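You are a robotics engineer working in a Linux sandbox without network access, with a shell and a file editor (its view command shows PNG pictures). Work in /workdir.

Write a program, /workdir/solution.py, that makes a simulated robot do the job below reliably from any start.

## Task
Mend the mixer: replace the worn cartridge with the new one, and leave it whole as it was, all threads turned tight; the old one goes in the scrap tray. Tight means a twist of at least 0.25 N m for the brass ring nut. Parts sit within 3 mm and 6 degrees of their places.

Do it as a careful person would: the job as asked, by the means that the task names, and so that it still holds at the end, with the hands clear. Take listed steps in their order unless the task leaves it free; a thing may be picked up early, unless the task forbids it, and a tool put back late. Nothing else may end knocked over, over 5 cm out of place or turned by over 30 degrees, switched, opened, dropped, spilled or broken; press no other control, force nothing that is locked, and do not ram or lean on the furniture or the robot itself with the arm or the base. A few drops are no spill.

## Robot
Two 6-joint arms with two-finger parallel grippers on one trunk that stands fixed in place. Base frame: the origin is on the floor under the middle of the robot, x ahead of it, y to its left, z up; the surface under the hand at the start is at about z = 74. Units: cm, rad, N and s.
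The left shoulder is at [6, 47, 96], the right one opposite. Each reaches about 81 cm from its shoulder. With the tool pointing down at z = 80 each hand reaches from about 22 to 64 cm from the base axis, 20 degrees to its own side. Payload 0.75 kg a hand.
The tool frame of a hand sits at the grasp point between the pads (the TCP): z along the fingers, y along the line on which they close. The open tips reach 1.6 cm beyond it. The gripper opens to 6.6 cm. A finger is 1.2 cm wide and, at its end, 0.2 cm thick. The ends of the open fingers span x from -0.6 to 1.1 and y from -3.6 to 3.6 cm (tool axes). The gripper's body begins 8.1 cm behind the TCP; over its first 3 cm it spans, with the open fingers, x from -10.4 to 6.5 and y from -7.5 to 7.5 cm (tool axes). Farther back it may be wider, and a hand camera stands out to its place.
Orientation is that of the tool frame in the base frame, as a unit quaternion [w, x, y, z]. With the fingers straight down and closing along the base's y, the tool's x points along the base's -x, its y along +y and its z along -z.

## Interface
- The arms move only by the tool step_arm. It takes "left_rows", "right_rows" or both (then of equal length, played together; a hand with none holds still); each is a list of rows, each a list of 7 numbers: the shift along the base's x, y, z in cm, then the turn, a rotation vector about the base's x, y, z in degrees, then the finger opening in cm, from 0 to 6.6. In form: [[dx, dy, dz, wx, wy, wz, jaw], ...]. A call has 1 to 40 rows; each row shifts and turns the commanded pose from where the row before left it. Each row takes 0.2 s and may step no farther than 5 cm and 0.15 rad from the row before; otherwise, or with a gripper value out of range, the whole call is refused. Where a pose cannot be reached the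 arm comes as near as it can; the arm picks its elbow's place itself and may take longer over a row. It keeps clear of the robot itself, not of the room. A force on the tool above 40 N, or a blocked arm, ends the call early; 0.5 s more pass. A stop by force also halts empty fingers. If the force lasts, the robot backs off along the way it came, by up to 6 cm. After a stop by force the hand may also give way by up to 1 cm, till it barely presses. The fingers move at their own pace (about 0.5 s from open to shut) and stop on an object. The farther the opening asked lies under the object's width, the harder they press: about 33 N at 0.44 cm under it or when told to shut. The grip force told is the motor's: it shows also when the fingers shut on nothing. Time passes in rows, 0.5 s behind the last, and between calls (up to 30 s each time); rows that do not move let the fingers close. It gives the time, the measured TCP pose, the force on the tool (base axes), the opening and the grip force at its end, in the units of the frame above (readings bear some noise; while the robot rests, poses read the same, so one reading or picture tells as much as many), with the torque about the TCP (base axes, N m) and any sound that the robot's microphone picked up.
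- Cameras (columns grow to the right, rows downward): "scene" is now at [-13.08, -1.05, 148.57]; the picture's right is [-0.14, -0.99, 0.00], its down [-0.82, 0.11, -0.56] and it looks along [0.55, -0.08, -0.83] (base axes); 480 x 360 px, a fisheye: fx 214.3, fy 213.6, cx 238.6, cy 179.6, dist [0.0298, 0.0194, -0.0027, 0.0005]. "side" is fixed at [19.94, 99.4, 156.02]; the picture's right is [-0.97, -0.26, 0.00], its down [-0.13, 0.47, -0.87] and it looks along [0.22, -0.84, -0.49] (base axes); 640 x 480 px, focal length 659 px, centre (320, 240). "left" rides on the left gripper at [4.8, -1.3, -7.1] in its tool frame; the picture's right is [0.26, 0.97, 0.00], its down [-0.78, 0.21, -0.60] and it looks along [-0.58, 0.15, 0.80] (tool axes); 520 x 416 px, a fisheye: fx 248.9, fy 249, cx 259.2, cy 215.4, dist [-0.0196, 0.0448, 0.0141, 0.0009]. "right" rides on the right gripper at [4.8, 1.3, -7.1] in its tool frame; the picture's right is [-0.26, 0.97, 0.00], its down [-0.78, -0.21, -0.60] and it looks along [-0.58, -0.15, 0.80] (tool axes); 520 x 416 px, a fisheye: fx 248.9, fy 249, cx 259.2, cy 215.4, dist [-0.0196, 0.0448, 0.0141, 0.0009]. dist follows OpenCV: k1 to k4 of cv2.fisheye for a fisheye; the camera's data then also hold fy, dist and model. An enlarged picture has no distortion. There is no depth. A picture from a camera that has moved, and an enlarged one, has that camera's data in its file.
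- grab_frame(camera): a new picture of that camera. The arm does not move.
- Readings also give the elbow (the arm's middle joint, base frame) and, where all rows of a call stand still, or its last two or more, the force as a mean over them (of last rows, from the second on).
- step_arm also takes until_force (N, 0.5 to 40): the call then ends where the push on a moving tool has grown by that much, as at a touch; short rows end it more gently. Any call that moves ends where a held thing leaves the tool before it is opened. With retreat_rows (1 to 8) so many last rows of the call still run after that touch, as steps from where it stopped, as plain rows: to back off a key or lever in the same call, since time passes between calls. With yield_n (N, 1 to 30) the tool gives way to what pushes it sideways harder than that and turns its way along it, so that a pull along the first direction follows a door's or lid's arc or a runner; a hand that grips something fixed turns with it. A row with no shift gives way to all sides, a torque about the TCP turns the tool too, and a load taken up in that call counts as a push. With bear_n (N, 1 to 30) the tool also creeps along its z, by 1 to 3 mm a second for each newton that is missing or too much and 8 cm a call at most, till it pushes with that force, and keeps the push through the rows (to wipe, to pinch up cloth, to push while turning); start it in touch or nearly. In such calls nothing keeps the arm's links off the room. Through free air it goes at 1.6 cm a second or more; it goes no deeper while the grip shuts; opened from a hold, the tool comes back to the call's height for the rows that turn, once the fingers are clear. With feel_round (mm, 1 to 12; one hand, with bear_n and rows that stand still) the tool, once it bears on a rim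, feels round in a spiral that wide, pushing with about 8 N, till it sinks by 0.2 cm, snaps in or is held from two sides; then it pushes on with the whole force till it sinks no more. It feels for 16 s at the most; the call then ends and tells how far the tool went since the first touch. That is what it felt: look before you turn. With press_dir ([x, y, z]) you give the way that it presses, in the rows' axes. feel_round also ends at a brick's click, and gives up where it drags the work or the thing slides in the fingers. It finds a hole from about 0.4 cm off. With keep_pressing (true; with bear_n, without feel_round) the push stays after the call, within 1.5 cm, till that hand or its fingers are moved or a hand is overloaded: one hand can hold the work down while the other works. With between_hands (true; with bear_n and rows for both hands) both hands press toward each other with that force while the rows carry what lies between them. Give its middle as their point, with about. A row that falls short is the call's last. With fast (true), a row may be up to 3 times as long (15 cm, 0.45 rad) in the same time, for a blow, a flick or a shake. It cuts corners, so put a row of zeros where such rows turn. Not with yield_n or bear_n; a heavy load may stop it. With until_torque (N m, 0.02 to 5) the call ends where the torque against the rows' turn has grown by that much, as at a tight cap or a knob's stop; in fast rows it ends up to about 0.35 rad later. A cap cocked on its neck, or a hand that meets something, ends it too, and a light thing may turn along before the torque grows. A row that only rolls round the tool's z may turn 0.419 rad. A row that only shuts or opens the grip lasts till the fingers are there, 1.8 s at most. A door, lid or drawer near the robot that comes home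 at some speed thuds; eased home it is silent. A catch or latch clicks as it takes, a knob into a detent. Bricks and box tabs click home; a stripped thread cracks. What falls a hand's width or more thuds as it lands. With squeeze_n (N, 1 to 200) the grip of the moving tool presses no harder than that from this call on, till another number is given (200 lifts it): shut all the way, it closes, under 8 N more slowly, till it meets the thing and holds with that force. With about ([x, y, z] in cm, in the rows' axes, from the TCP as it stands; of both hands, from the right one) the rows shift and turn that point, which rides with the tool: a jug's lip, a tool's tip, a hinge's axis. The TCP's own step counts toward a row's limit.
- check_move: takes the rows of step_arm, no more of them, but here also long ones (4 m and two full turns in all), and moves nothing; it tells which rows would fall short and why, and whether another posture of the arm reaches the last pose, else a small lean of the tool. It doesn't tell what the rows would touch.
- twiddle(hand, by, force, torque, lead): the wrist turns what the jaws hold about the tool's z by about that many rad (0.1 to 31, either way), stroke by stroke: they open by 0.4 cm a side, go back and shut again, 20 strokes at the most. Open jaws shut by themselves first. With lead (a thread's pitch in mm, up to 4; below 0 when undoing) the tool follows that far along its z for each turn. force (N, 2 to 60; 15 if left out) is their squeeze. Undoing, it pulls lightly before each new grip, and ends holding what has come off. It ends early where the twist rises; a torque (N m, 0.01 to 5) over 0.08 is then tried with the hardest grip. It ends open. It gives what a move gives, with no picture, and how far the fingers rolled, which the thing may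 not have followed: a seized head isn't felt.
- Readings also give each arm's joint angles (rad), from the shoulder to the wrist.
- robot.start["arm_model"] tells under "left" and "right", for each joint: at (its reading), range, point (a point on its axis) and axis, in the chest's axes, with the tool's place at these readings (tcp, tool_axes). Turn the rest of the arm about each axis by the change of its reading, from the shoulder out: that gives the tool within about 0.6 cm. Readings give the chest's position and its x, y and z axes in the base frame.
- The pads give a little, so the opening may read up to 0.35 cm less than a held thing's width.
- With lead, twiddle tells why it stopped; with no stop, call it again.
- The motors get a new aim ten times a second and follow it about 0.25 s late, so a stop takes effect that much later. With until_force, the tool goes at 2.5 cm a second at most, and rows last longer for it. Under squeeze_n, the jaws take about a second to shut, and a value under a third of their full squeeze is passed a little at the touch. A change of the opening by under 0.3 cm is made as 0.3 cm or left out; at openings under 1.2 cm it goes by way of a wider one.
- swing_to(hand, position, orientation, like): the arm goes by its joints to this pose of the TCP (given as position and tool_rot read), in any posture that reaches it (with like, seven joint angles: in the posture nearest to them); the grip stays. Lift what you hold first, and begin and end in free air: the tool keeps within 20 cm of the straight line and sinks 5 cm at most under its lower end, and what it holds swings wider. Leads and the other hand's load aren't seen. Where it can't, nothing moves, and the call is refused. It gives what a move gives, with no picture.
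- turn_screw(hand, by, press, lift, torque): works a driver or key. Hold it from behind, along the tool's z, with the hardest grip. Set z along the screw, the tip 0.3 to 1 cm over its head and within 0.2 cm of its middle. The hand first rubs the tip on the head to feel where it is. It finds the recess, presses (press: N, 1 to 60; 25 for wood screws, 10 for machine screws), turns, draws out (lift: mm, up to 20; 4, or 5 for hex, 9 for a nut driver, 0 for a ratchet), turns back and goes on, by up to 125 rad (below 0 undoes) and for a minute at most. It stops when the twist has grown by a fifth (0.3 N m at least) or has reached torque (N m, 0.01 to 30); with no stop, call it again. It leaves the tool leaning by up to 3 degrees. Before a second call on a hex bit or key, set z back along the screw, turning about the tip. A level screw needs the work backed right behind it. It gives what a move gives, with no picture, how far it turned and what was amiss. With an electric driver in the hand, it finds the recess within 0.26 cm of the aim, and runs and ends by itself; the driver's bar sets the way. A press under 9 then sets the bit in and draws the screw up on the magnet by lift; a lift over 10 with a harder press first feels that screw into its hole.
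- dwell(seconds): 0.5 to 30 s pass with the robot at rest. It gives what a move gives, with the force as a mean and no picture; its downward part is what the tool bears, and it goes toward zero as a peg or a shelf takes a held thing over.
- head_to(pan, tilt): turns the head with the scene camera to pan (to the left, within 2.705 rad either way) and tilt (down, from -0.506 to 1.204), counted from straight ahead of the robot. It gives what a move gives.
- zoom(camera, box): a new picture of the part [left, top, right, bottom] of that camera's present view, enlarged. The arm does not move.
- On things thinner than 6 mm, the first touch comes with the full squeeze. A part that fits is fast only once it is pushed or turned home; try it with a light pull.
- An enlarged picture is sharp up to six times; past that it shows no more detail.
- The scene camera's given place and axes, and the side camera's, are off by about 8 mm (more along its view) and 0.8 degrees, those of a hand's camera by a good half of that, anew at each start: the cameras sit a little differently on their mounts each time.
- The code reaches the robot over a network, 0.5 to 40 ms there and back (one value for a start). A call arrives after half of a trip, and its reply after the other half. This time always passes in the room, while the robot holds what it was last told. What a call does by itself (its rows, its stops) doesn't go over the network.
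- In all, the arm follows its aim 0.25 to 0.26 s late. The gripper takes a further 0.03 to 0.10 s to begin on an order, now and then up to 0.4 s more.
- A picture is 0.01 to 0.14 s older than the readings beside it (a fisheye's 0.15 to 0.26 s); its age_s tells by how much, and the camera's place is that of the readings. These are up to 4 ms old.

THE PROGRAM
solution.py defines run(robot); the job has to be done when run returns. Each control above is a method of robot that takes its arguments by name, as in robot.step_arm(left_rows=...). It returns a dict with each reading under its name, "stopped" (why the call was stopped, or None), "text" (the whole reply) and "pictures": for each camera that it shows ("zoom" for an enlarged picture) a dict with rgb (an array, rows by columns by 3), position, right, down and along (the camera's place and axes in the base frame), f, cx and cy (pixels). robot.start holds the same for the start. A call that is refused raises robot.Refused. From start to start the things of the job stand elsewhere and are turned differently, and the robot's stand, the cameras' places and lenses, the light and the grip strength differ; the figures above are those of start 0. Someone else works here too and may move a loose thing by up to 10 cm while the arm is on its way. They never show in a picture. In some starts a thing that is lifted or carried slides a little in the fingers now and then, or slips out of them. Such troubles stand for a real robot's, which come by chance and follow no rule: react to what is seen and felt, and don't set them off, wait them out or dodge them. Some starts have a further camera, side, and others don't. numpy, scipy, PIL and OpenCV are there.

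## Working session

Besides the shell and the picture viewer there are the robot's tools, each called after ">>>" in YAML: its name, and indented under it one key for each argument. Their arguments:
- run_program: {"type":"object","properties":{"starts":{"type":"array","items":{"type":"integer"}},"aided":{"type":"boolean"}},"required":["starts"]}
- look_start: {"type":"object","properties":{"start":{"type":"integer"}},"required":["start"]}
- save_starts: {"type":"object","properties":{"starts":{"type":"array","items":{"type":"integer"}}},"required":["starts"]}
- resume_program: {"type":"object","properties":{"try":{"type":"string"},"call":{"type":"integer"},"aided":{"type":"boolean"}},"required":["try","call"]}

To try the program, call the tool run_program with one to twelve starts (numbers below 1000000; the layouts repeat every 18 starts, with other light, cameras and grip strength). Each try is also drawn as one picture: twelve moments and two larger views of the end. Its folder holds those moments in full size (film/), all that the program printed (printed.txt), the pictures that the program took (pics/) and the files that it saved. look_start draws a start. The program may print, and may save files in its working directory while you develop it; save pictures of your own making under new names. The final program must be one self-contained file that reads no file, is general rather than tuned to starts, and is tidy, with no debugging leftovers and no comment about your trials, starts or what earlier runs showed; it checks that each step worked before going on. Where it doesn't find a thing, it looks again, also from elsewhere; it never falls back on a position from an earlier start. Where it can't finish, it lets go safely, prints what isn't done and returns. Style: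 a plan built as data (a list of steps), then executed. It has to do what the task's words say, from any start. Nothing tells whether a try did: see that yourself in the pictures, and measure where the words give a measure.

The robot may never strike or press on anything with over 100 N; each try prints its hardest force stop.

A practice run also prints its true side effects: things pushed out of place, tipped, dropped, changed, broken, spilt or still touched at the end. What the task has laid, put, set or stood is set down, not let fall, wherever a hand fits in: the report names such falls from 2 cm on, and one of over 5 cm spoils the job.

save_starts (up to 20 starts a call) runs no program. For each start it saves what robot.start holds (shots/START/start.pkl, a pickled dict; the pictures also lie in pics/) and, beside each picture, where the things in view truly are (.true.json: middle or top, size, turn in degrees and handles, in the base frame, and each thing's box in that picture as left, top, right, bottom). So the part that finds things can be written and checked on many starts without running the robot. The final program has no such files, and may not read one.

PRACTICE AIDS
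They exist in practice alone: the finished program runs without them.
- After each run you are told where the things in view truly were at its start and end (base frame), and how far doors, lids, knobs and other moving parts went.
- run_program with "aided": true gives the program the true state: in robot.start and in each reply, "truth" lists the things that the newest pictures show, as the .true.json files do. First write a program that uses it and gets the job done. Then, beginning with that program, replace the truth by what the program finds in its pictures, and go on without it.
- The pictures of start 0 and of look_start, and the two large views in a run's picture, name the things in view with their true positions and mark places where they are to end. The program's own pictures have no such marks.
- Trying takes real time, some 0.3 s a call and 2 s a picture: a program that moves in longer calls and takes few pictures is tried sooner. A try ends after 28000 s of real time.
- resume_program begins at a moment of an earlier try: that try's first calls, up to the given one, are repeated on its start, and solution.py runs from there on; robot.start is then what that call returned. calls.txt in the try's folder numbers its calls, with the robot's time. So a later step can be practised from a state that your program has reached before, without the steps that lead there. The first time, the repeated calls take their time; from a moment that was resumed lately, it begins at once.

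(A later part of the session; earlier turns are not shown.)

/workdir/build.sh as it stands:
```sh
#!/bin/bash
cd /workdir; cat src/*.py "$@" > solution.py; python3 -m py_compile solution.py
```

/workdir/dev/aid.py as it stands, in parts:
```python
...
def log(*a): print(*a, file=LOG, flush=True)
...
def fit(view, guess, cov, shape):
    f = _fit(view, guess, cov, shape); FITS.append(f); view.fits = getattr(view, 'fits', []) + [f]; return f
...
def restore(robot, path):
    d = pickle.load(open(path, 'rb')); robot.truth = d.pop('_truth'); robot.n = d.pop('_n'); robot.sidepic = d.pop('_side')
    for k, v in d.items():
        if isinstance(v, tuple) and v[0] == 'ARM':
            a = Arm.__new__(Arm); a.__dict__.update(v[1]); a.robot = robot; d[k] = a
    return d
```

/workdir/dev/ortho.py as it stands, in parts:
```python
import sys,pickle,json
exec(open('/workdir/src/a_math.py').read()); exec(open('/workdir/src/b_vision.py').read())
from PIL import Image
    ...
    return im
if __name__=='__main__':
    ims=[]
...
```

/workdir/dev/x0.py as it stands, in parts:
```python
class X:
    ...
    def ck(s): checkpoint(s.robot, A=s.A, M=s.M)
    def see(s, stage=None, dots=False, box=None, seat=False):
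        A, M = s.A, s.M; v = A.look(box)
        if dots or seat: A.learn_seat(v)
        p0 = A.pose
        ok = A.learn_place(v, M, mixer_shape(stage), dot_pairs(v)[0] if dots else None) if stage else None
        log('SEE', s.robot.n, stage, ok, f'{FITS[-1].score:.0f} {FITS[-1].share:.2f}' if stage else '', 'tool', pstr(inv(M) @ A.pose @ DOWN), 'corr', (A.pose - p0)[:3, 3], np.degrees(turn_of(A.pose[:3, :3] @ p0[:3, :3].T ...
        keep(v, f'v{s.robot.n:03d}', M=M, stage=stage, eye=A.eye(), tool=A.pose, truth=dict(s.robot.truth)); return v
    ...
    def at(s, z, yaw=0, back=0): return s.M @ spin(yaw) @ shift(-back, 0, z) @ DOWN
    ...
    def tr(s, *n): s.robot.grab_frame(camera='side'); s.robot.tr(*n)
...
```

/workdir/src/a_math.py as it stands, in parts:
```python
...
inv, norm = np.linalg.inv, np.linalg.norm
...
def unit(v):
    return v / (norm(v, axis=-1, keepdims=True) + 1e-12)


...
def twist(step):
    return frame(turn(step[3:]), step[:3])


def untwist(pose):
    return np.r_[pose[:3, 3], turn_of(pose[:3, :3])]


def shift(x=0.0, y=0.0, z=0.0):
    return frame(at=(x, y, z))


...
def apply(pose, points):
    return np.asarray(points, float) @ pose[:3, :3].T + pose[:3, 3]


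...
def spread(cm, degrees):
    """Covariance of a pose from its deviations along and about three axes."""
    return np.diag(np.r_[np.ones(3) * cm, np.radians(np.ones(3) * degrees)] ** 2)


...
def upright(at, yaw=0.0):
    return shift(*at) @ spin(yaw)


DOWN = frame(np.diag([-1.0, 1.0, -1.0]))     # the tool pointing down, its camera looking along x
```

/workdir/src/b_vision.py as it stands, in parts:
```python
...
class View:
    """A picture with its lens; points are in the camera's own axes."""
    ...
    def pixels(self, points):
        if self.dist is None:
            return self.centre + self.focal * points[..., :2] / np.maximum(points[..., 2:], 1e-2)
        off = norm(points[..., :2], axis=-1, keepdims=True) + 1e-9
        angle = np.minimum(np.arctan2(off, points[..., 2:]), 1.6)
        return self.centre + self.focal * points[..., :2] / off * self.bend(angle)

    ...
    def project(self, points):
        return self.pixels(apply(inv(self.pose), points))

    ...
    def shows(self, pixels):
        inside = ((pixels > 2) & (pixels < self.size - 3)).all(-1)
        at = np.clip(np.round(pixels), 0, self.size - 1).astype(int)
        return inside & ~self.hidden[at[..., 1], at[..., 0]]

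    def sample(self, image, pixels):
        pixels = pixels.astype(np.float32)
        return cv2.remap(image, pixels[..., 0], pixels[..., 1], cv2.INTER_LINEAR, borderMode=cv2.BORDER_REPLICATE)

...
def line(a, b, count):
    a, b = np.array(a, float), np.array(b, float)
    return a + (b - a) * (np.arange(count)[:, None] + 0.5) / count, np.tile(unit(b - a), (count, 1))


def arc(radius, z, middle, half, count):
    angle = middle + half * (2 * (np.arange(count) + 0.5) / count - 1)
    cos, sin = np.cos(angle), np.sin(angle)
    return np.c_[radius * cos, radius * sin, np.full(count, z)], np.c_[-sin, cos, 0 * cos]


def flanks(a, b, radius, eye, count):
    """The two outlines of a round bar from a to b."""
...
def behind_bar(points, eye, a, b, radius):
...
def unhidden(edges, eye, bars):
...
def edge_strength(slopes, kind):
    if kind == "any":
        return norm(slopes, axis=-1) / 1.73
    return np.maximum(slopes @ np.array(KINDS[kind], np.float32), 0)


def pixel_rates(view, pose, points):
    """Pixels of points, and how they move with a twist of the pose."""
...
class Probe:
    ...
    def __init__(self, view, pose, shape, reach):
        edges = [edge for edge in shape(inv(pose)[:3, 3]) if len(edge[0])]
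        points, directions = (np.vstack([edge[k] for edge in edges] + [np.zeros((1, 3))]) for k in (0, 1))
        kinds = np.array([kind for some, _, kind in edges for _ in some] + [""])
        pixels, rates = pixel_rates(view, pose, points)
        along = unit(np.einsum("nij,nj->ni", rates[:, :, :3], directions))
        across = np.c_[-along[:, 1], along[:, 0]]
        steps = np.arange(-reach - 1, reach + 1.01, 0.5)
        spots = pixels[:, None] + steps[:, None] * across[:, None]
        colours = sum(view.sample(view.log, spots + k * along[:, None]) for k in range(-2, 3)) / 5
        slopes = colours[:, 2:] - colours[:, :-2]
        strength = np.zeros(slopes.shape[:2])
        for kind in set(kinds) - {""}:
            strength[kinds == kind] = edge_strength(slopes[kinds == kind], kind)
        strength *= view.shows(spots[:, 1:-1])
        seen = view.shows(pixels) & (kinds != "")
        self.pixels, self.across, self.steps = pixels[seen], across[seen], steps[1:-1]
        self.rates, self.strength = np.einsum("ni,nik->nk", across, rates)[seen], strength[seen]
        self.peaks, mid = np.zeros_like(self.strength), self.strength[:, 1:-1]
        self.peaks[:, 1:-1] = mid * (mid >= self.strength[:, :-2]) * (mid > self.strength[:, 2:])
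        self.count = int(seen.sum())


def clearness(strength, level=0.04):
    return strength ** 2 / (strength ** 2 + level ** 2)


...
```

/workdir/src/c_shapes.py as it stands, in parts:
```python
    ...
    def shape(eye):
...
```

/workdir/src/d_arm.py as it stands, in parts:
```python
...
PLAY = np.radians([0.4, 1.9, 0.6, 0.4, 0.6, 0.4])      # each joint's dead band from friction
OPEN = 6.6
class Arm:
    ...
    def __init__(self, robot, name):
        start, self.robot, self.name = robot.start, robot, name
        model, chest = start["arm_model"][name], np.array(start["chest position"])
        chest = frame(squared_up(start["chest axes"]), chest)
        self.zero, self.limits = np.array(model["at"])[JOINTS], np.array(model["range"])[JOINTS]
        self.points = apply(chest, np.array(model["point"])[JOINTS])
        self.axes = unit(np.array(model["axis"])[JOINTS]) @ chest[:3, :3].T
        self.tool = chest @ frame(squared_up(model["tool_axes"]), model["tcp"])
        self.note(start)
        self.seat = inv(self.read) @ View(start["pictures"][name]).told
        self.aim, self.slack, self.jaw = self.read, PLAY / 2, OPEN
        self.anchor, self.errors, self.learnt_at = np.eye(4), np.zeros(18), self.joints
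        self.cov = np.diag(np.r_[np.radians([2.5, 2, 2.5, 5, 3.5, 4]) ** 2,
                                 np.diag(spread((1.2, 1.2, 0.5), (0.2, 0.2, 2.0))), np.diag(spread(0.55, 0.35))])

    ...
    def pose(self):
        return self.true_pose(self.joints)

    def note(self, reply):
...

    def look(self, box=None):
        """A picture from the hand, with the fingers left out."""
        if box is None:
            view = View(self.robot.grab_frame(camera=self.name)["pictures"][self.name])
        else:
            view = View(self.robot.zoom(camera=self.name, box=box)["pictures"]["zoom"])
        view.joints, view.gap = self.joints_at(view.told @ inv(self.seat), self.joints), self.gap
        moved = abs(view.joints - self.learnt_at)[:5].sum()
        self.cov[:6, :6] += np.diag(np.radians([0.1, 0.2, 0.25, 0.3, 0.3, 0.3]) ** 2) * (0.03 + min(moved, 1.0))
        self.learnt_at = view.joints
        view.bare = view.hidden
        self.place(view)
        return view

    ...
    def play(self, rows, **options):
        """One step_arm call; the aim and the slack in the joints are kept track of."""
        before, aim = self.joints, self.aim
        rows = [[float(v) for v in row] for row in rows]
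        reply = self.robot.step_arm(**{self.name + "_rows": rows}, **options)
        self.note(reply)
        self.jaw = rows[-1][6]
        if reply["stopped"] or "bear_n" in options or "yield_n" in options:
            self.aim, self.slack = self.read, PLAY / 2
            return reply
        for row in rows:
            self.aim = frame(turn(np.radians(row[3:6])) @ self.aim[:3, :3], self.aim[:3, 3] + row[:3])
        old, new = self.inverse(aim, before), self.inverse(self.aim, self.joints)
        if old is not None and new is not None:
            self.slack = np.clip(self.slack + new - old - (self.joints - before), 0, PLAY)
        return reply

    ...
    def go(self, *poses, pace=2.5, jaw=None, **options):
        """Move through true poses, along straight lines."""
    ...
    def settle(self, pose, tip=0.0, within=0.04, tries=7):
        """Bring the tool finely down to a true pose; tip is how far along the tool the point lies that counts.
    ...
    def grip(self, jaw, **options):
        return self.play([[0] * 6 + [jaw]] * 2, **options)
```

View /tmp/m.png

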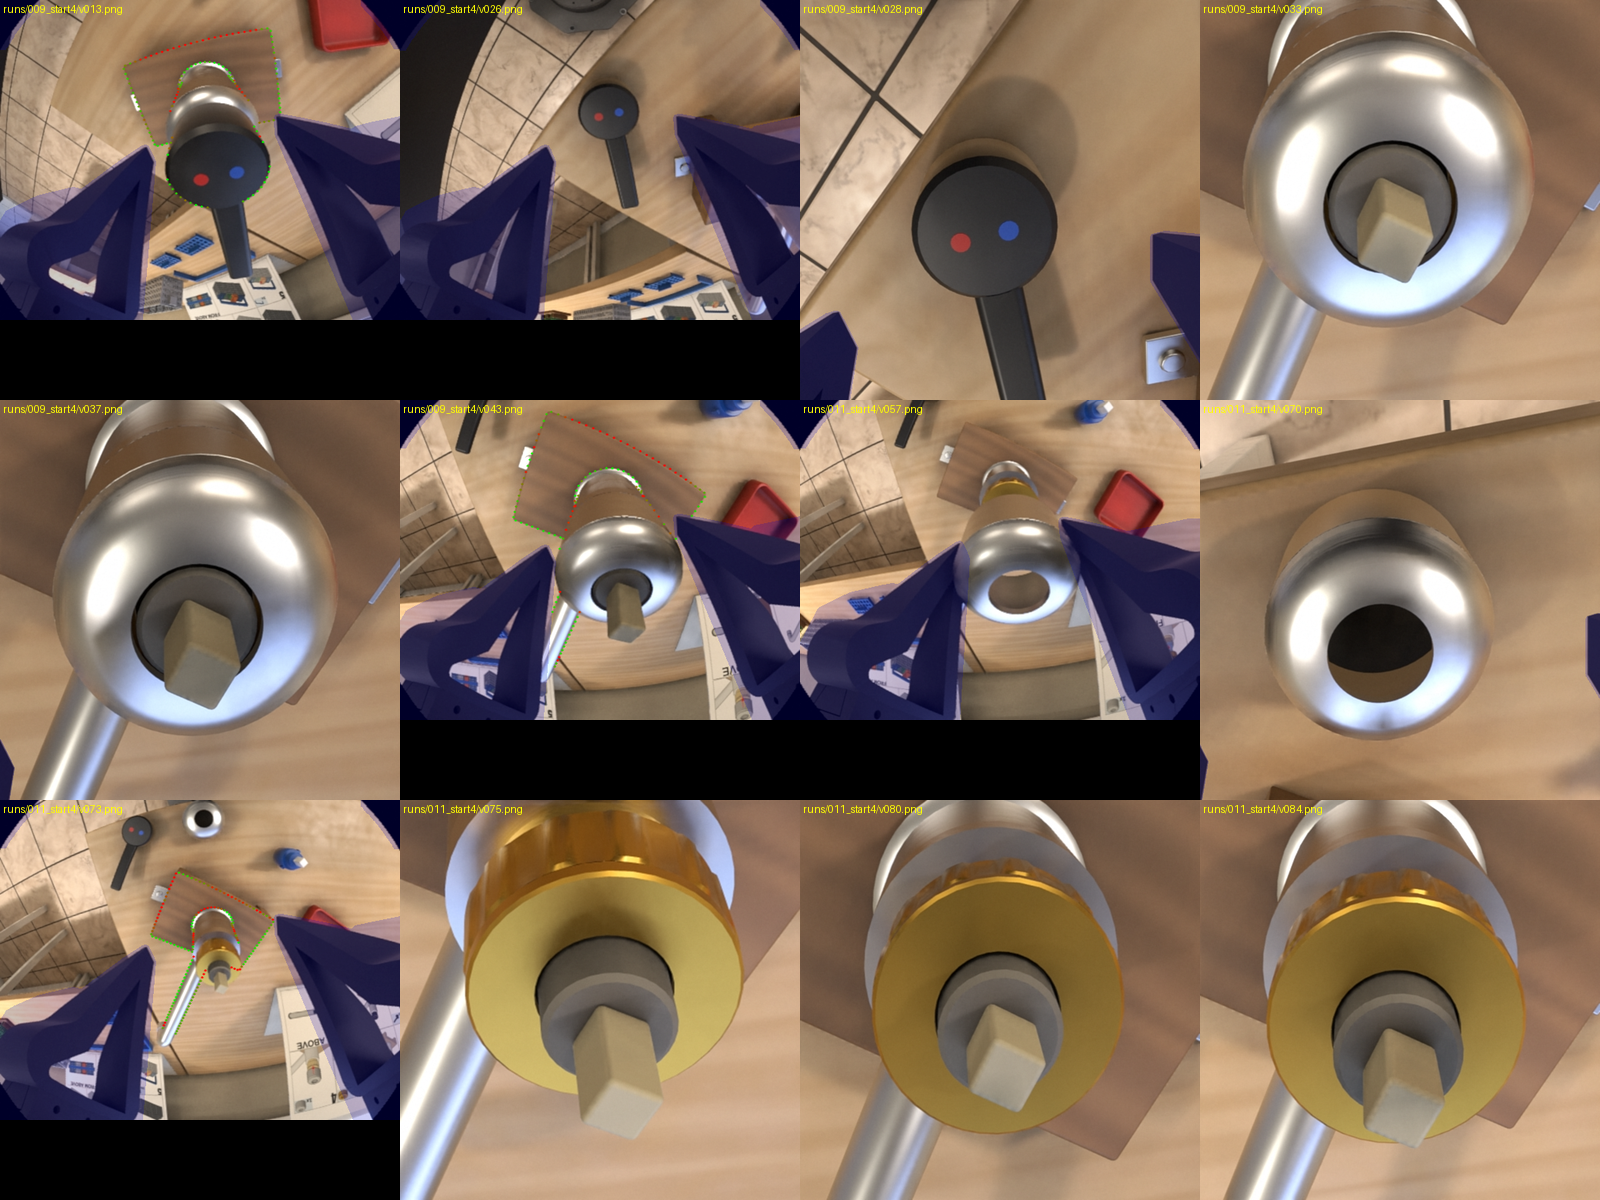

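```bash
cd /workdir && cat > dev/ba.py <<'EOF'
import sys,pickle,glob,json
for f in ('a_math','b_vision','c_shapes','d_arm'): exec(open(f'/workdir/src/{f}.py').read())
from PIL import Image
np.set_printoptions(precision=3,suppress=True,linewidth=200)
def load(p):
    d=pickle.load(open(p,'rb')); v=View.__new__(View); v.__dict__.update(d); v.name=p
    v.log=cv2.GaussianBlur(np.log(v.rgb.astype(np.float32)+25),(0,0),0.6); return v
def crop(v,box,k=3):
    x0,y0,x1,y1=box; return cv2.resize(v.rgb[y0:y1,x0:x1],None,fx=k,fy=k,interpolation=cv2.INTER_CUBIC)
def points_of(v,pose,shape,G):
    E=shape(G,inv(pose)[:3,3]); return E
class BA:
    """groups: list of dict(views=[...], pose=4x4 (shape in camera of first view), shape=f(G,eye)->(edges[(name,pts,dirs,kind)],bars), cov)"""
    def __init__(s,G,groups): s.G=G; s.groups=groups
    def measure(s,v,pose,shape,reach):
        eye=inv(pose)[:3,3]; E,bars=shape(s.G,eye)
        P=np.vstack([e[1] for e in E]); D=np.vstack([e[2] for e in E]); names=np.array([e[0] for e in E for _ in e[1]]); kinds=np.array([e[3] for e in E for _ in e[1]])
        free=np.ones(len(P),bool)
        for b in bars:
            hid=behind_bar(P,eye,*b[:3])
            if len(b)>3: hid&=~np.isin(names,b[3])
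            free&=~hid
        px,R=pixel_rates(v,pose,P); al=unit(np.einsum('nij,nj->ni',R[:,:,:3],D)); ac=np.c_[-al[:,1],al[:,0]]
        steps=np.arange(-np.ceil(reach*1.5)-1,np.ceil(reach*1.5)+1.01,.5); sp=px[:,None]+steps[:,None]*ac[:,None]
        col=sum(v.sample(v.log,sp+k*al[:,None]) for k in range(-2,3))/5; sl=col[:,2:]-col[:,:-2]; st=np.zeros(sl.shape[:2])
        for k in set(kinds): st[kinds==k]=edge_strength(sl[kinds==k],k)
        st*=v.shows(sp[:,1:-1]); free&=v.shows(px); steps=steps[1:-1]
        pk=np.zeros_like(st); m=st[:,1:-1]; pk[:,1:-1]=m*(m>=st[:,:-2])*(m>st[:,2:])
        me=clearness(pk,.06)*np.exp(-(steps/reach)**2); rows=np.arange(len(P)); at=np.clip(me.argmax(1),1,len(steps)-2)
        a,b,c=(st[rows,at+k] for k in(-1,0,1)); off=steps[at]+np.clip(.25*(a-c)/np.minimum(a-2*b+c,-1e-9),-.3,.3)
        w=(me.max(1)>.02)*clearness(b)*free
        J=np.einsum('ni,nik->nk',ac,R); JG=[]
        for k in s.free:
            G=dict(s.G); G[k]+=1e-3; P2=np.vstack([e[1] for e in shape(G,eye)[0]]); JG.append(((v.pixels(apply(pose,P2))-px)*ac).sum(1)*1e3)
        return dict(px=px,ac=ac,off=off,w=w,J=J,JG=np.array(JG).T.reshape(len(P),-1),names=names,free=free,v=v,b=b)
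    def run(s,free,reaches=(4,3,2,1.5,1.5),sg=.15):
        s.free=free; n=len(s.groups); N=6*n+len(free)
        for reach in reaches:
            s.M=[[s.measure(v,inv(v.told)@g['views'][0].told@g['pose'],g['shape'],reach*(1 if v.dist is None else min(1,2.5/reach))) for v in g['views']] for g in s.groups]
            x=np.zeros(N)
            for it in range(6):
                H=np.zeros((N,N)); b=np.zeros(N); H[6*n:,6*n:]+=np.eye(len(free))/sg**2
                for i,(g,ms) in enumerate(zip(s.groups,s.M)):
                    idx=np.r_[6*i:6*i+6,6*n:N]; pr=inv(g['cov']); g.setdefault('guess',g['pose'])
                    H[6*i:6*i+6,6*i:6*i+6]+=pr; b[6*i:6*i+6]-=pr@untwist(inv(g['guess'])@g['pose'])
                    for m in ms:
                        A=np.c_[m['J'],m['JG']]; m['r']=r=m['off']-A@x[idx]; w=m['w']/(1+(r/(.35*reach))**2)**2/.5**2
                        H[np.ix_(idx,idx)]+=(A.T*w)@A; b[idx]+=(A.T*w)@m['off']
                x=np.linalg.solve(H,b)
            for i,g in enumerate(s.groups): g['pose']=g['pose']@twist(x[6*i:6*i+6])
            for k,d in zip(free,x[6*n:]): s.G[k]+=d
        sd=np.sqrt(np.diag(inv(H)))[6*n:]
        if free: print(' '.join(f'{k}={s.G[k]:.3f}({e:.3f})' for k,e in zip(free,sd)))
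    def report(s):
        ms=[m for g in s.M for m in g]; out=[]
        for nm in dict.fromkeys(np.concatenate([m['names'] for m in ms])):
            r=np.concatenate([m['r'][(m['names']==nm)&m['free']] for m in ms]); w=np.concatenate([m['w'][(m['names']==nm)&m['free']] for m in ms])
            if len(r): out.append(f'{nm}:{len(r)} {np.mean(w*np.exp(-.5*(r/.6)**2)):.2f}')
        print(' | '.join(out))
    def draw(s,sel=None,cols=3,size=560,out='/tmp/m.png',zoomed=None,box=None):
        ims=[]
        for m in [m for g in s.M for m in g]:
            v=m['v']
            if zoomed is not None and (v.dist is None)!=zoomed: continue
            if sel and not any(a in v.name for a in sel): continue
            p=m['px'][m['free']]
            if v.dist is None or not len(p): x0,y0,h=0,0,max(v.size)
            else: c=(p.min(0)+p.max(0))/2; h=(p.max(0)-p.min(0)).max()+20; x0,y0=c-h/2
            k=size/h; im=cv2.warpAffine(v.rgb,np.array([[k,0,-x0*k],[0,k,-y0*k]]),(size,size),flags=cv2.INTER_CUBIC)
            for u,r,w,ac,off in zip(p,m['r'][m['free']],m['w'][m['free']],m['ac'][m['free']],m['off'][m['free']]):
                g=w*np.exp(-.5*(r/.6)**2); cv2.circle(im,tuple(int(a) for a in np.round((u-[x0,y0])*k*16)),16,(int(255*(1-g)),int(255*g),0),-1,cv2.LINE_AA,4)
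            cv2.putText(im,v.name[-20:-4],(3,14),0,.45,(255,255,0),1); ims.append(im)
        while len(ims)%cols: ims.append(0*ims[0])
        Image.fromarray(np.vstack([np.hstack(ims[i:i+cols]) for i in range(0,len(ims),cols)])).save(out)
EOF
cat > dev/ba_m.py <<'EOF'
exec(open('/workdir/dev/ba.py').read())
G=dict(bx0=4.975,bx1=4.975,by0=7.475,by1=7.475,bz=4.5,fr=2.89,fz=4.56,br=2.6,bt=11.2,nr=1.85,nb=1.85,ni=1.6,nz=13.1,sz0=6.385,sz1=13.01,sr=1.1,sy=0,
  cr=1.5,cz=13.6,cr2=1.4,cz2=13.7,kr=1.0,kz=15.0,kr2=.9,kz2=15.1,s=.45,sz=17.0,st=.42,cx=0,cy=0,cyaw=0)
def ring(name,r,z,n=40,kind='any'): return (name,*arc(r,z,0,np.pi,n),kind)
def body(G,eye,top=True):
    t=np.arctan2(eye[1],eye[0]); z=G['bz']; C=[(G['bx1'],-G['by0'],z),(G['bx1'],G['by1'],z),(-G['bx0'],G['by1'],z),(-G['bx0'],-G['by0'],z)]; E=[]
    for k,n in enumerate((26,18,26,18)): E.append((f'blk{k}',*line(C[k],C[(k+1)%4],n),'any'))
    E.append(('flange',*arc(G['fr'],G['fz'],t,1.6,24),'light'))
    E+=[('bodyfl',*f,'any') for f in flanks((0,0,5.5),(0,0,11),G['br'],eye,10)]
    a,b=np.array([(0,G['sy'],G['sz0']),(18.5,G['sy'],G['sz1'])])
    E+=[('spout',*f,'any') for f in flanks(a+.19*(b-a),a+.84*(b-a),G['sr'],eye,24)]
    bars=[((0,0,4.5),(0,0,11.15),2.55),(a,b,1.25,['spout'])]
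    if top: E.append(ring('bodytop',G['br'],G['bt'],60))
    return E,bars
def neck(G,eye):
    t=np.arctan2(eye[1],eye[0])
    return [ring('neck_o',G['nr'],G['nz'],50),ring('neck_i',G['ni'],G['nz'],50),('neck_b',*arc(G['nb'],G['bt'],t,1.3,24),'any')]+[('neckfl',*f,'any') for f in flanks((0,0,11.4),(0,0,13),G['nr'],eye,6)],[((0,0,11.2),(0,0,13.05),1.8,['neck_o','neck_i','neck_b','neckfl'])]
def stem(G,eye):
    s,z,st=G['s'],G['sz'],G['st']; C=np.array([(1,-1),(1,1),(-1,1),(-1,-1)]); E=[]
    for k in range(4):
        a,b=C[k],C[(k+1)%4]; E.append(('stemtop',*line((*st*(.9*a+.1*b),z),(*st*(.1*a+.9*b),z),7),'any'))
        E.append(('stemv',*line((*(s-.025)*a,15.3),(*(s-.025)*a,z-.15),10),'any'))
    return E,[((0,0,15.1),(0,0,z-.05),.5,['stemtop']),((0,0,15.1),(0,0,z),.68,['stemtop','stemv'])]
def cart(G,eye,low=True):
    t=np.arctan2(eye[1],eye[0]); E,bars=stem(G,eye)
    E+=[ring('col_o',G['kr'],G['kz'],36),ring('col_t',G['kr2'],G['kz2'],36)]+[('colfl',*f,'any') for f in flanks((0,0,14.3),(0,0,14.9),G['kr'],eye,4)]
    bars.append(((0,0,13.7),(0,0,14.97),.97))
    if low:
        E+=[ring('cb_o',G['cr'],G['cz'],44),ring('cb_t',G['cr2'],G['cz2'],44),('col_b',*arc(G['kr'],G['cz2'],t,1.3,16),'any')]; bars.append(((0,0,10.2),(0,0,13.55),1.47))
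    return E,bars
def join(*parts):
    def f(G,eye):
        r=[p(G,eye) for p in parts]; return sum((a[0] for a in r),[]),sum((a[1] for a in r),[])
    return f
def grp(run,ids,shape,cov=spread(.4,1.5),pose=None):
    vs=[load(f'/workdir/runs/{run}/v{i:03d}.pkl') for i in ids]; v=vs[0]
    return dict(views=vs,pose=inv(v.pose)@(v.M if pose is None else pose),shape=shape,cov=cov)
def coarse(g,G):
    v=g['views'][-1]; back=inv(v.told)@g['views'][0].told
    def sh(eye):
        E,bars=g['shape'](G,eye); return sum((unhidden([e[1:]],eye,[b[:3] for b in bars if len(b)<4 or e[0] not in b[3]]) for e in E),[])
    f=fit(v,back@g['pose'],g['cov']/9,sh); g['pose']=inv(back)@f.pose
if __name__=='__main__':
    sh=join(body,neck,cart)
    gs=[grp('013_start4',i,sh) for i in ([181,183],[186,188],[190,192],[199])]
    for g in gs: coarse(g,G)
    B=BA(G,gs); B.run([k for k in G if k not in('br','bt','cx','cy','cyaw')],(8,6,4,3,2,2,1.5,1.5)); B.report(); B.draw(cols=3,size=600,sel=['181','183','186','188','190','192'])
EOF
python3 dev/ba_m.py
```

```text
bx0=4.988(0.008) bx1=4.980(0.013) by0=7.466(0.019) by1=7.463(0.019) bz=4.449(0.041) fr=2.917(0.003) fz=4.904(0.042) nr=1.844(0.001) nb=1.848(0.001) ni=1.639(0.001) nz=13.197(0.006) sz0=6.305(0.061) sz1=13.956(0.087) sr=1.036(0.006) sy=0.060(0.009) cr=1.521(0.002) cz=13.545(0.009) cr2=1.439(0.002) cz2=13.834(0.009) kr=1.058(0.001) kz=15.069(0.009) kr2=0.957(0.003) kz2=15.204(0.010) s=0.466(0.001) sz=16.895(0.009) st=0.452(0.001)
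blk0:95 0.41 | blk1:93 0.54 | blk2:117 0.39 | blk3:73 0.35 | flange:117 0.59 | bodyfl:133 0.49 | spout:202 0.52 | bodytop:334 0.59 | neck_o:285 0.57 | neck_i:268 0.57 | neck_b:168 0.51 | neckfl:84 0.58 | stemtop:196 0.31 | stemv:182 0.34 | col_o:185 0.34 | col_t:178 0.25 | colfl:56 0.27 | cb_o:241 0.33 | cb_t:239 0.27 | col_b:112 0.14
```

View /tmp/m.png

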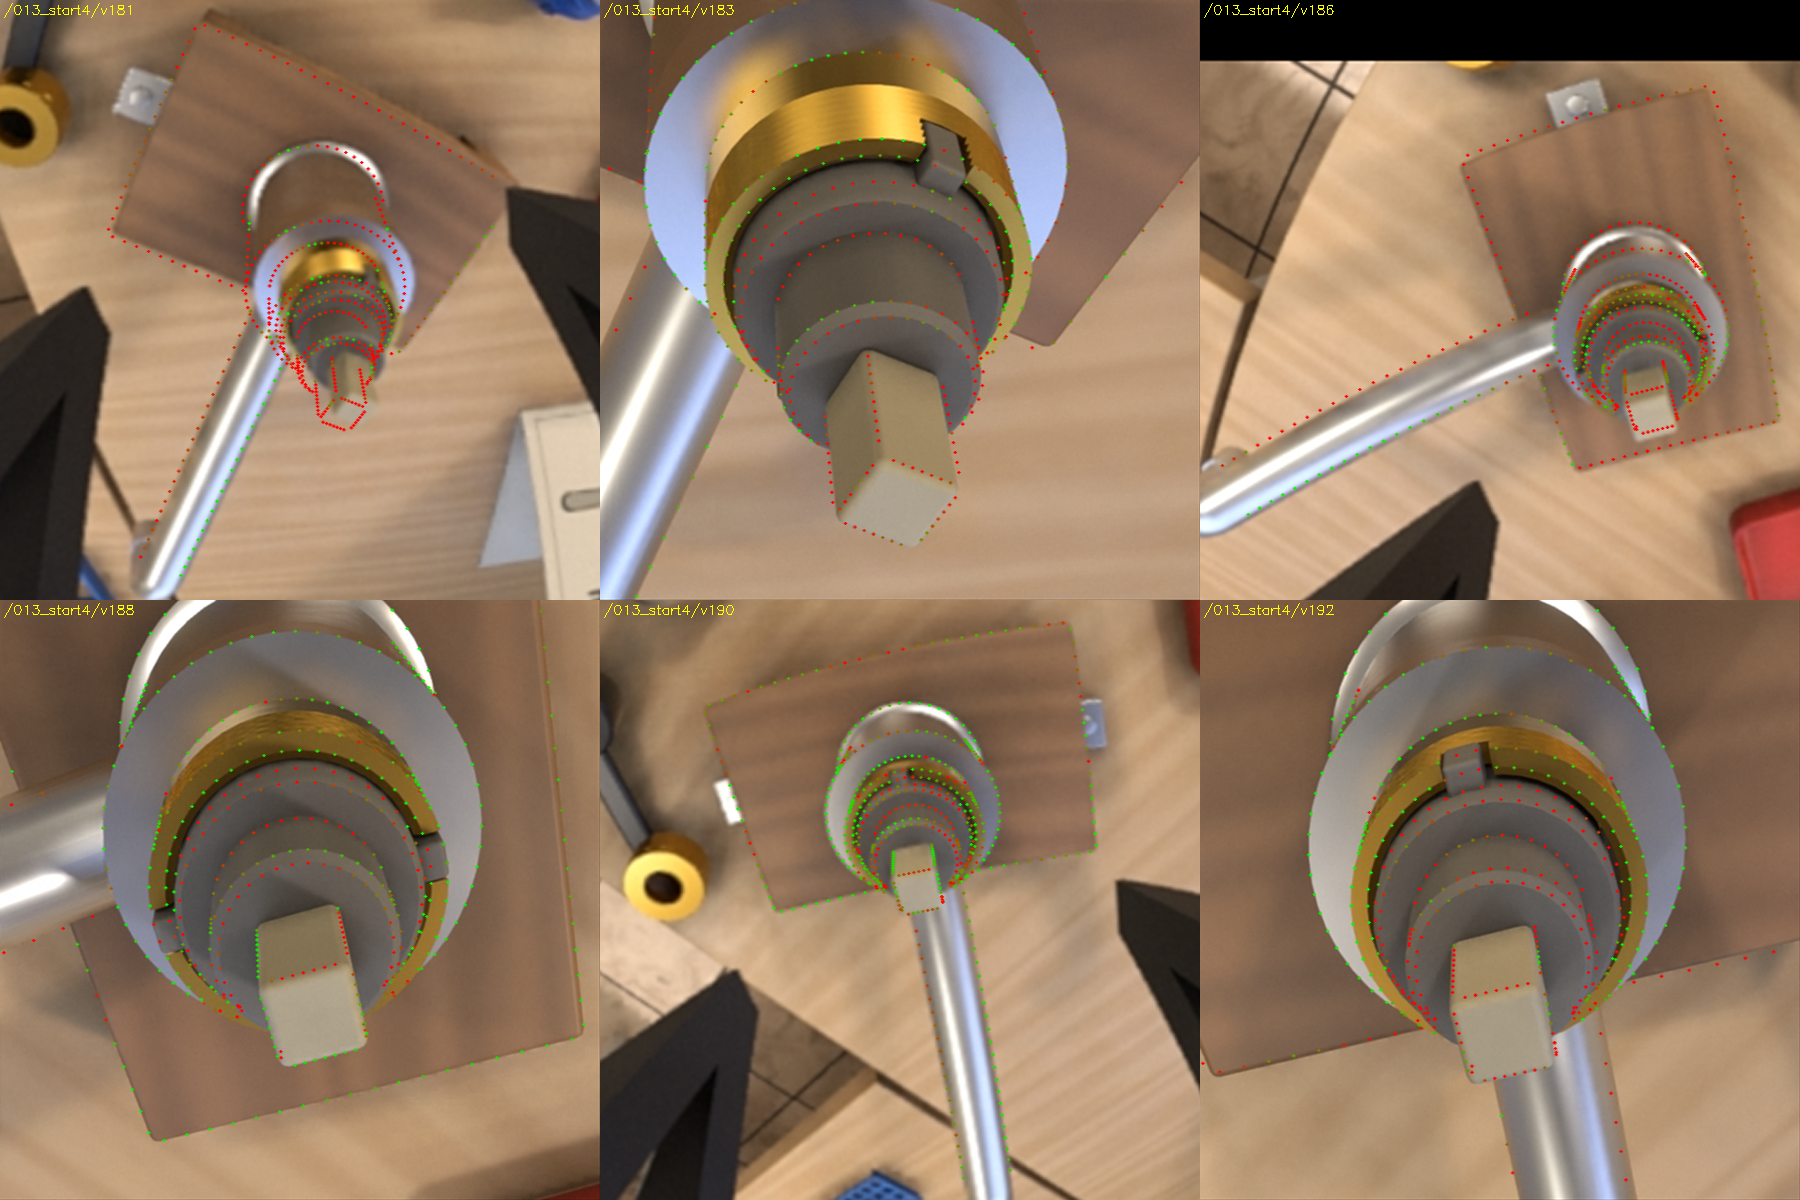

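```bash
cd /workdir && cat > /tmp/t.py <<'EOF'
exec(open('/workdir/dev/ba.py').read())
for a,b in((181,183),(186,188),(190,192)):
    u,v=load(f'runs/013_start4/v{a}.pkl'),load(f'runs/013_start4/v{b}.pkl'); d=untwist(inv(u.told)@v.told); print(d[:3],np.degrees(d[3:]),v.size,v.focal,v.centre,u.centre)
EOF
python3 /tmp/t.py; ls runs/013_start4/pics | head -30; grep -E "#(179|180|184|185|189)" runs/013_start4/log.txt | cut -c1-200; cat runs/013_start4/pics/*181*json runs/013_start4/pics/*182*json 2>/dev/null | head -c 1500
```

```text
[0.091 0.077 0.047] [ 0.106 -0.113 -0.082] [520 520] [1393.1 1393.1] [ 68.4 285.9] [258.7 214.9]
[-0.003  0.044  0.071] [ 0.052  0.116 -0.085] [520 520] [963.6 963.6] [230.6 586.9] [258.7 214.9]
[ 0.007 -0.006 -0.005] [-0.003 -0.014  0.026] [520 520] [986.5 986.5] [215.8 612.2] [258.7 214.9]
185_right.json
185_right.png
188_right.json
188_right.png
189_zoom.json
189_zoom.png
190_side.json
190_side.png
192_right.json
192_right.png
195_right.json
195_right.png
196_side.json
196_side.png
198_side.json
198_side.png
200_side.json
200_side.png
204_right.json
204_right.png
205_right.json
205_right.png
206_zoom.json
206_zoom.png
207_side.json
207_side.png
209_right.json
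209_right.png
210_right.json
210_right.png
  #180 step r n12 d[-0.6  12.12 12.24] w[  0.1  -0.6 -21.2]  t=153.3 p=[36.17, -12.23, 95.64] F=[-9.2, -10.4, -3.9] Tz=0.01 gap=6.58 gf=0.1 
  #185 step r n7 d[ 5.98  0.62 -1.14] w[-1.1  1.9 49.8]  t=156.4 p=[42.18, -11.48, 94.46] F=[-13.2, -11.4, -2.7] Tz=0.02 gap=6.58 gf=0.1 
  #189 step r n12 d[-0.04 -0.3   0.54] w[  2.3  -2.8 -89.3]  t=160.1 p=[42.32, -11.8, 95.01] F=[-6.6, -7.5, -0.2] Tz=-0.01 gap=6.58 gf=0.1 
```

```bash
cd /workdir && python3 - <<'EOF'
s=open('src/d_arm.py').read()
s=s.replace('''        """A picture from the hand, with the fingers left out."""
        if box is None:''','''        """A picture from the hand, once that is at rest, with the fingers left out."""
        if self.stirred:
            self.rest()
        if box is None:''')
s=s.replace('''    def look(self, box=None):''','''    def rest(self):
        for _ in range(4):
            before = self.read
            self.note(self.robot.dwell(seconds=0.6))
            if norm((self.read - before)[:3, 3]) < 0.035:
                break
        self.stirred = False

    def look(self, box=None):''')
s=s.replace('''        self.jaw = rows[-1][6]
''','''        self.jaw, self.stirred = rows[-1][6], True
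''')
s=s.replace("self.aim, self.slack, self.jaw = self.read, PLAY / 2, OPEN","self.aim, self.slack, self.jaw, self.stirred = self.read, PLAY / 2, OPEN, False")
open('src/d_arm.py','w').write(s)
s=open('dev/aid.py').read()
s=s.replace("a.robot = robot; d[k] = a","a.robot = robot; a.stirred = True; d[k] = a")
open('dev/aid.py','w').write(s)
EOF
cat > dev/e7.py <<'EOF'
def tour(x, stage, top, ztop):
    A = x.A; at = x.at
    for yaw, z, back in ((0, top + 2, 0), (0, top + 1, 6), (-60, top + 1, 6), (-60, top + 5, -1), (50, top + 4, -2), (60, top + 1, 6), (110, top + 1, 5), (120, top + 3, 0)):
        A.go(at(z, yaw, back)); v = x.see(stage)
        for pt, half in (((0, 0, ztop), 3.6), ((0, 0, 5), 9)):
            pt = apply(x.M, pt); u = v.project(pt); k = max(half * 249 / norm(v.pose[:3, 3] - pt), 36)
            u = np.clip(u, k, v.size - k)
            x.see(box=[int(u[0] - k), int(u[1] - k), int(u[0] + k), int(u[1] + k)])
EOF
cat > dev/e8.py <<'EOF'
def run(robot):
    x = X(robot); A = x.A; at = x.at
    A.go(at(27, 30, 3)); x.see('lever', True)
    A.go(at(23, 70)); x.see('lever', True)
    tour(x, 'lever', 20.5, 16)
EOF
./build.sh dev/aid.py dev/x0.py dev/e7.py dev/e8.py; cat runs/013_start4/calls.txt | sed -n '1,3p;195,204p' | cut -c1-150
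```

```text
1 2.1 s step_arm
2 2.1 s grab_frame
3 4.7 s step_arm
195 164.2 s step_arm
196 165.0 s step_arm
197 165.7 s step_arm
198 166.4 s step_arm
199 166.4 s grab_frame
200 166.9 s zoom
201 167.2 s grab_frame
202 168.5 s step_arm
203 168.5 s grab_frame
204 169.0 s zoom
```

>>> run_program:
  starts: [4]
  aided: true

```text
start 4: the program ran to its end; ended at 46 s after 53 calls; force stops 0; side effects: none; picture: runs/024_start4/film.png
truly, at the start (base frame, cm): new cartridge middle [33.8, 0.0, 77.4], turned -139.0 degrees; dome cover middle [42.0, -12.0, 87.2], turned -125.0 degrees; mixer lever middle [44.6, -13.8, 91.4], turned -125.0 degrees; scrap tray top [48.1, 7.8, 74.4], turned -122.0 degrees; scrap tray middle [48.1, 7.8, 75.2], turned -122.0 degrees
truly, at the end (base frame, cm): new cartridge middle [33.8, 0.0, 77.4], turned -139.0 degrees; dome cover middle [42.0, -12.0, 87.2], turned -125.0 degrees; mixer lever middle [44.6, -13.8, 91.4], turned -125.0 degrees; scrap tray top [48.1, 7.8, 74.4], turned -122.0 degrees; scrap tray middle [48.1, 7.8, 75.2], turned -122.0 degrees; fork grid middle [63.5, -40.5, 75.3], turned 0.0 degrees
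```

```bash
cd /workdir && grep -E "SEE.*True|dwel" runs/024_start4/log.txt | cut -c1-170 | head -30; cat > dev/e8.py <<'EOF'
def run(robot):
    x = X(robot, '/workdir/runs/009_start4/ck44.pkl'); A = x.A; at = x.at
    A.go(at(19, 40))
    tour(x, 'dome', 19, 14.5)
EOF
./build.sh dev/aid.py dev/x0.py dev/e7.py dev/e8.py; sed -n '42,46p' runs/009_start4/calls.txt; sed -n '90,94p' runs/011_start4/calls.txt; tail -1 runs/011_start4/log.txt | cut -c1-100; grep -B1 CHECK runs/011_start4/log.txt runs/013_start4/log.txt | cut -c1-140; head -3 runs/012_start4/log.txt | cut -c1-100;  sed -n '90,96p' runs/012_start4/calls.txt; sed -n '205,212p' runs/013_start4/calls.txt
```

```text
  #2 dwel r n1 d[0 0 0] w[0 0 0] {'seconds': 0.6} t=3.4 p=[38.92, -11.71, 100.2] F=[-4.7, -6.5, -1.9] Tz=0.01 gap=6.61 gf=0.0 
  #3 dwel r n1 d[0 0 0] w[0 0 0] {'seconds': 0.6} t=4.5 p=[38.92, -11.72, 100.2] F=[-4.1, -5.6, -0.7] Tz=0.05 gap=6.61 gf=0.2 
SEE 4 lever True 98 0.61 tool [-2.64 -1.66 26.31] z[2.6 1. ] yaw 27.6 corr [-0.04 -0.12  0.11] [ 1.58  1.95 -2.35]
  #6 dwel r n1 d[0 0 0] w[0 0 0] {'seconds': 0.6} t=7.7 p=[42.02, -11.87, 96.37] F=[-8.8, -7.7, -1.5] Tz=-0.05 gap=6.61 gf=0.0 
  #7 dwel r n1 d[0 0 0] w[0 0 0] {'seconds': 0.6} t=8.8 p=[42.03, -11.87, 96.37] F=[-8.3, -7.2, 0.0] Tz=-0.05 gap=6.61 gf=0.0 
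SEE 8 lever True 95 0.59 tool [-0.01  0.06 22.48] z[0.7 0.3] yaw 70.0 corr [0.01 0.09 0.03] [ 0.09 -0.04  0.02]
  #10 dwel r n1 d[0 0 0] w[0 0 0] {'seconds': 0.6} t=12.8 p=[42.19, -11.98, 95.97] F=[-0.5, -0.2, 0.9] Tz=0.03 gap=6.61 gf=0.1 
SEE 11 lever True 77 0.57 tool [ 0.2  -0.03 22.04] z[-1.   0.7] yaw 0.2 corr [-0.03 -0.07 -0.01] [-0.12  0.2   0.05]
  #15 dwel r n1 d[0 0 0] w[0 0 0] {'seconds': 0.6} t=15.8 p=[37.01, -8.06, 95.18] F=[8.5, 12.2, -0.6] Tz=0.01 gap=6.61 gf=0.1 
SEE 16 lever True 88 0.59 tool [-6.28  0.18 21.23] z[-0.4 -0. ] yaw 0.1 corr [-0.03 -0.02 -0.03] [-0.01  0.02  0.02]
  #20 dwel r n1 d[0 0 0] w[0 0 0] {'seconds': 0.6} t=20.1 p=[42.25, -5.86, 95.13] F=[-10.5, -11.2, -3.5] Tz=0.04 gap=6.61 gf=0.0 
SEE 21 lever True 87 0.58 tool [-3.28  5.02 21.19] z[0.2 1.3] yaw -59.8 corr [-0.07  0.04 -0.02] [-0.01  0.06 -0.05]
  #25 dwel r n1 d[0 0 0] w[0 0 0] {'seconds': 0.6} t=23.6 p=[42.19, -12.78, 99.23] F=[15.9, 15.7, 4.0] Tz=-0.04 gap=6.61 gf=0.1 
  #26 dwel r n1 d[0 0 0] w[0 0 0] {'seconds': 0.6} t=24.7 p=[42.19, -12.79, 99.24] F=[14.3, 14.0, 3.0] Tz=-0.04 gap=6.61 gf=0.0 
SEE 27 lever True 92 0.57 tool [ 0.57 -0.69 25.3 ] z[0.1 0.4] yaw -60.2 corr [-0.02 -0.01  0.02] [0.01 0.02 0.13]
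  #31 dwel r n1 d[0 0 0] w[0 0 0] {'seconds': 0.6} t=30.1 p=[43.96, -11.39, 98.21] F=[-13.8, -12.2, -4.8] Tz=-0.02 gap=6.61 gf=0.1 
  #32 dwel r n1 d[0 0 0] w[0 0 0] {'seconds': 0.6} t=31.2 p=[43.97, -11.38, 98.22] F=[-13.2, -12.1, -4.4] Tz=0.0 gap=6.61 gf=0.1 
SEE 33 lever True 101 0.66 tool [ 1.33  1.54 24.37] z[ 0.7 -1. ] yaw 50.1 corr [ 0.09 -0.01  0.07] [ 0.06 -0.19 -0.04]
  #37 dwel r n1 d[0 0 0] w[0 0 0] {'seconds': 0.6} t=34.4 p=[36.82, -14.39, 95.83] F=[10.4, 12.5, 0.0] Tz=-0.05 gap=6.61 gf=0.1 
  #38 dwel r n1 d[0 0 0] w[0 0 0] {'seconds': 0.6} t=35.5 p=[36.81, -14.4, 95.83] F=[9.5, 11.8, 0.1] Tz=-0.05 gap=6.61 gf=0.0 
SEE 39 lever True 89 0.54 tool [-2.89 -5.11 21.89] z[ 0.2 -1. ] yaw 60.3 corr [-0.05 -0.02 -0.05] [-0.03  0.    0.13]
  #43 dwel r n1 d[0 0 0] w[0 0 0] {'seconds': 0.6} t=39.5 p=[40.82, -16.91, 95.51] F=[-10.2, -8.4, -1.7] Tz=-0.03 gap=6.61 gf=0.0 
  #44 dwel r n1 d[0 0 0] w[0 0 0] {'seconds': 0.6} t=40.6 p=[40.84, -16.9, 95.52] F=[-9.2, -8.1, -1.8] Tz=-0.06 gap=6.61 gf=0.1 
SEE 45 lever True 94 0.56 tool [ 1.84 -4.75 21.57] z[0.9 0.6] yaw 110.1 corr [ 0.04  0.03 -0.03] [0.03 0.07 0.03]
  #49 dwel r n1 d[0 0 0] w[0 0 0] {'seconds': 0.6} t=43.8 p=[42.18, -11.9, 97.34] F=[-11.8, -12.1, -4.7] Tz=0.0 gap=6.61 gf=0.1 
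  #50 dwel r n1 d[0 0 0] w[0 0 0] {'seconds': 0.6} t=45.0 p=[42.18, -11.89, 97.35] F=[-11.4, -11.9, -3.9] Tz=-0.03 gap=6.61 gf=0.0 
SEE 51 lever True 108 0.67 tool [ 0.08  0.13 23.47] z[0.3 0.6] yaw 119.9 corr [-0.    0.03  0.07] [ 0.11 -0.   -0.13]
42 43.2 s step_arm
43 43.2 s grab_frame
44 43.6 s zoom
45 58.7 s twiddle
46 58.7 s grab_frame
90 77.8 s grab_frame
91 78.4 s zoom
92 78.8 s grab_frame
CHECKPOINT 92
runs/011_start4/log.txt-      TRUE brass ring nut [42.0, -12.0, 87.2] [4.5, 4.4, 2.0] yaw -125.0 tilt 0 [86.2, 88.2]
runs/011_start4/log.txt:CHECKPOINT 92
--
runs/013_start4/log.txt-      TRUE worn cartridge [42.0, -12.0, 87.6] [3.0, 3.6, 6.8] yaw -125.0 tilt 0 [84.2, 91.0]
runs/013_start4/log.txt:CHECKPOINT 201
--
runs/013_start4/log.txt-      TRUE worn cartridge [42.1, -12.0, 93.1] [3.0, 3.6, 6.8] yaw -124.0 tilt 0 [89.7, 96.5]
runs/013_start4/log.txt:CHECKPOINT 216
  #93 step r n6 d[0. 0. 0.] w[   6.5   -0.1 -119.8]  t=80.2 p=[41.87, -11.89, 88.15] F=[-3.3, -3.1, 
   AT [-0.06 -0.15 14.19] z[-0.5  0.5] yaw -80.0
  #94 step r n2 d[0. 0. 0.] w[0. 0. 0.]  t=81.8 p=[41.93, -11.91, 88.16] F=[-2.8, -2.1, -1.4] Tz=0.0
90 77.5 s grab_frame
91 78.1 s zoom
92 78.4 s grab_frame
93 80.2 s step_arm
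94 81.8 s step_arm
95 83.5 s step_arm
96 83.5 s grab_frame
205 170.2 s step_arm
206 170.2 s grab_frame
207 171.1 s step_arm
208 171.1 s grab_frame
209 172.0 s step_arm
210 172.1 s grab_frame
211 173.0 s step_arm
212 173.0 s grab_frame
```

>>> resume_program:
  try: "009_start4"
  call: 44
  aided: true

```text
start 4: the program ran to its end; ended at 82 s after 49 calls; force stops 0; side effects: none; picture: runs/025_start4/film.png
truly, at the start (base frame, cm): new cartridge middle [33.8, 0.0, 77.4], turned -139.0 degrees; dome cover middle [42.0, -12.0, 87.2], turned -125.0 degrees; mixer lever middle [44.6, -13.8, 91.4], turned -125.0 degrees; scrap tray top [48.1, 7.8, 74.4], turned -122.0 degrees; scrap tray middle [48.1, 7.8, 75.2], turned -122.0 degrees
truly, at the end (base frame, cm): new cartridge middle [33.8, 0.0, 77.4], turned -139.0 degrees; brass ring nut middle [42.0, -12.0, 87.2], turned -125.0 degrees; dome cover middle [42.0, -12.0, 87.2], turned -125.0 degrees; mixer lever middle [29.8, -21.4, 75.9], turned -125.0 degrees; worn cartridge middle [42.0, -12.0, 87.6], turned -125.0 degrees; scrap tray top [48.1, 7.8, 74.4], turned -122.0 degrees; scrap tray middle [48.1, 7.8, 75.2], turned -122.0 degrees; fork grid middle [63.5, -40.5, 75.3], turned 0.0 degrees; tap leaflet middle [70.8, 20.3, 87.3], turned -93.0 degrees
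```

```bash
cd /workdir && cat > dev/e8.py <<'EOF'
def run(robot):
    x = X(robot, '/workdir/runs/011_start4/ck92.pkl'); A = x.A; at = x.at
    A.go(at(19, 40))
    tour(x, 'nut', 19, 14)
EOF
./build.sh dev/aid.py dev/x0.py dev/e7.py dev/e8.py
```

```text
(no output)
```

>>> resume_program:
  try: "011_start4"
  call: 92
  aided: true

```text
start 4: the program ran to its end; ended at 115 s after 47 calls; force stops 0; side effects: none; picture: runs/026_start4/film.png
truly, at the start (base frame, cm): new cartridge middle [33.8, 0.0, 77.4], turned -139.0 degrees; dome cover middle [42.0, -12.0, 87.2], turned -125.0 degrees; mixer lever middle [44.6, -13.8, 91.4], turned -125.0 degrees; scrap tray top [48.1, 7.8, 74.4], turned -122.0 degrees; scrap tray middle [48.1, 7.8, 75.2], turned -122.0 degrees
truly, at the end (base frame, cm): new cartridge middle [33.8, 0.0, 77.4], turned -139.0 degrees; brass ring nut middle [42.0, -12.0, 87.2], turned -125.0 degrees; dome cover middle [27.6, -11.1, 76.0], turned -122.0 degrees; mixer lever middle [29.8, -21.4, 75.9], turned -125.0 degrees; worn cartridge middle [42.0, -12.0, 87.6], turned -125.0 degrees; scrap tray top [48.1, 7.8, 74.4], turned -122.0 degrees; scrap tray middle [48.1, 7.8, 75.2], turned -122.0 degrees; fork grid middle [63.5, -40.5, 75.3], turned 0.0 degrees; tap leaflet middle [70.8, 20.3, 87.3], turned -93.0 degrees
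```

```bash
cd /workdir && cat > dev/e8.py <<'EOF'
def zoomat(x, v, pt, half):
    u = v.project(pt); k = max(half * 249 / norm(v.pose[:3, 3] - pt), 36); u = np.clip(u, k, v.size - k)
    return x.see(box=[int(u[0] - k), int(u[1] - k), int(u[0] + k), int(u[1] + k)])
def inhand(x):
    v = x.see(); zoomat(x, v, apply(x.A.pose, (0, 0, 1.3)), 3.4)
def run(robot):
    x = X(robot, '/workdir/runs/013_start4/ck201.pkl'); A = x.A; at = x.at
    A.go(at(19, 0))
    tour(x, 'cart', 19, 13.5)
    A.go(at(19, 0)); x.see('cart'); A.go(at(16, 0), pace=1); A.settle(at(16, 0)); A.grip(0); inhand(x)
    A.go(at(21, 0), pace=.5); inhand(x); A.go(at(24, 0)); inhand(x)
    P = lambda z, xy=(26, 6), yaw=0, back=0: upright((*xy, 74 + z), yaw) @ shift(-back) @ DOWN
    A.go(P(24, (30, -8)), P(20), P(8)); A.go(P(4.5), pace=.3, until_force=6); A.grip(5); A.go(P(12), pace=1); A.grip(6.6); x.tr('cartridge'); log('WORN DOWN')
    A.go(P(20), at(20)); log('EMPTY'); tour(x, 'neck', 15, 12.5); log('NEW')
    A.go(at(22)); N = (33.8, 0); A.go(P(22, N, 30))
    for yaw, z, back in ((41, 9, 0), (41, 9, 4), (0, 9, 3), (-49, 9, 0), (-49, 9, 4), (80, 12, 0), (131, 9, 0), (41, 15, 0), (41, 9, 0)):
        A.go(P(z, N, yaw, back)); v = x.see(); zoomat(x, v, np.array([*N, 77.5]), 3.6)
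    x.tr('cartridge'); x.ck()
EOF
./build.sh dev/aid.py dev/x0.py dev/e7.py dev/e8.py
```

```text
(no output)
```

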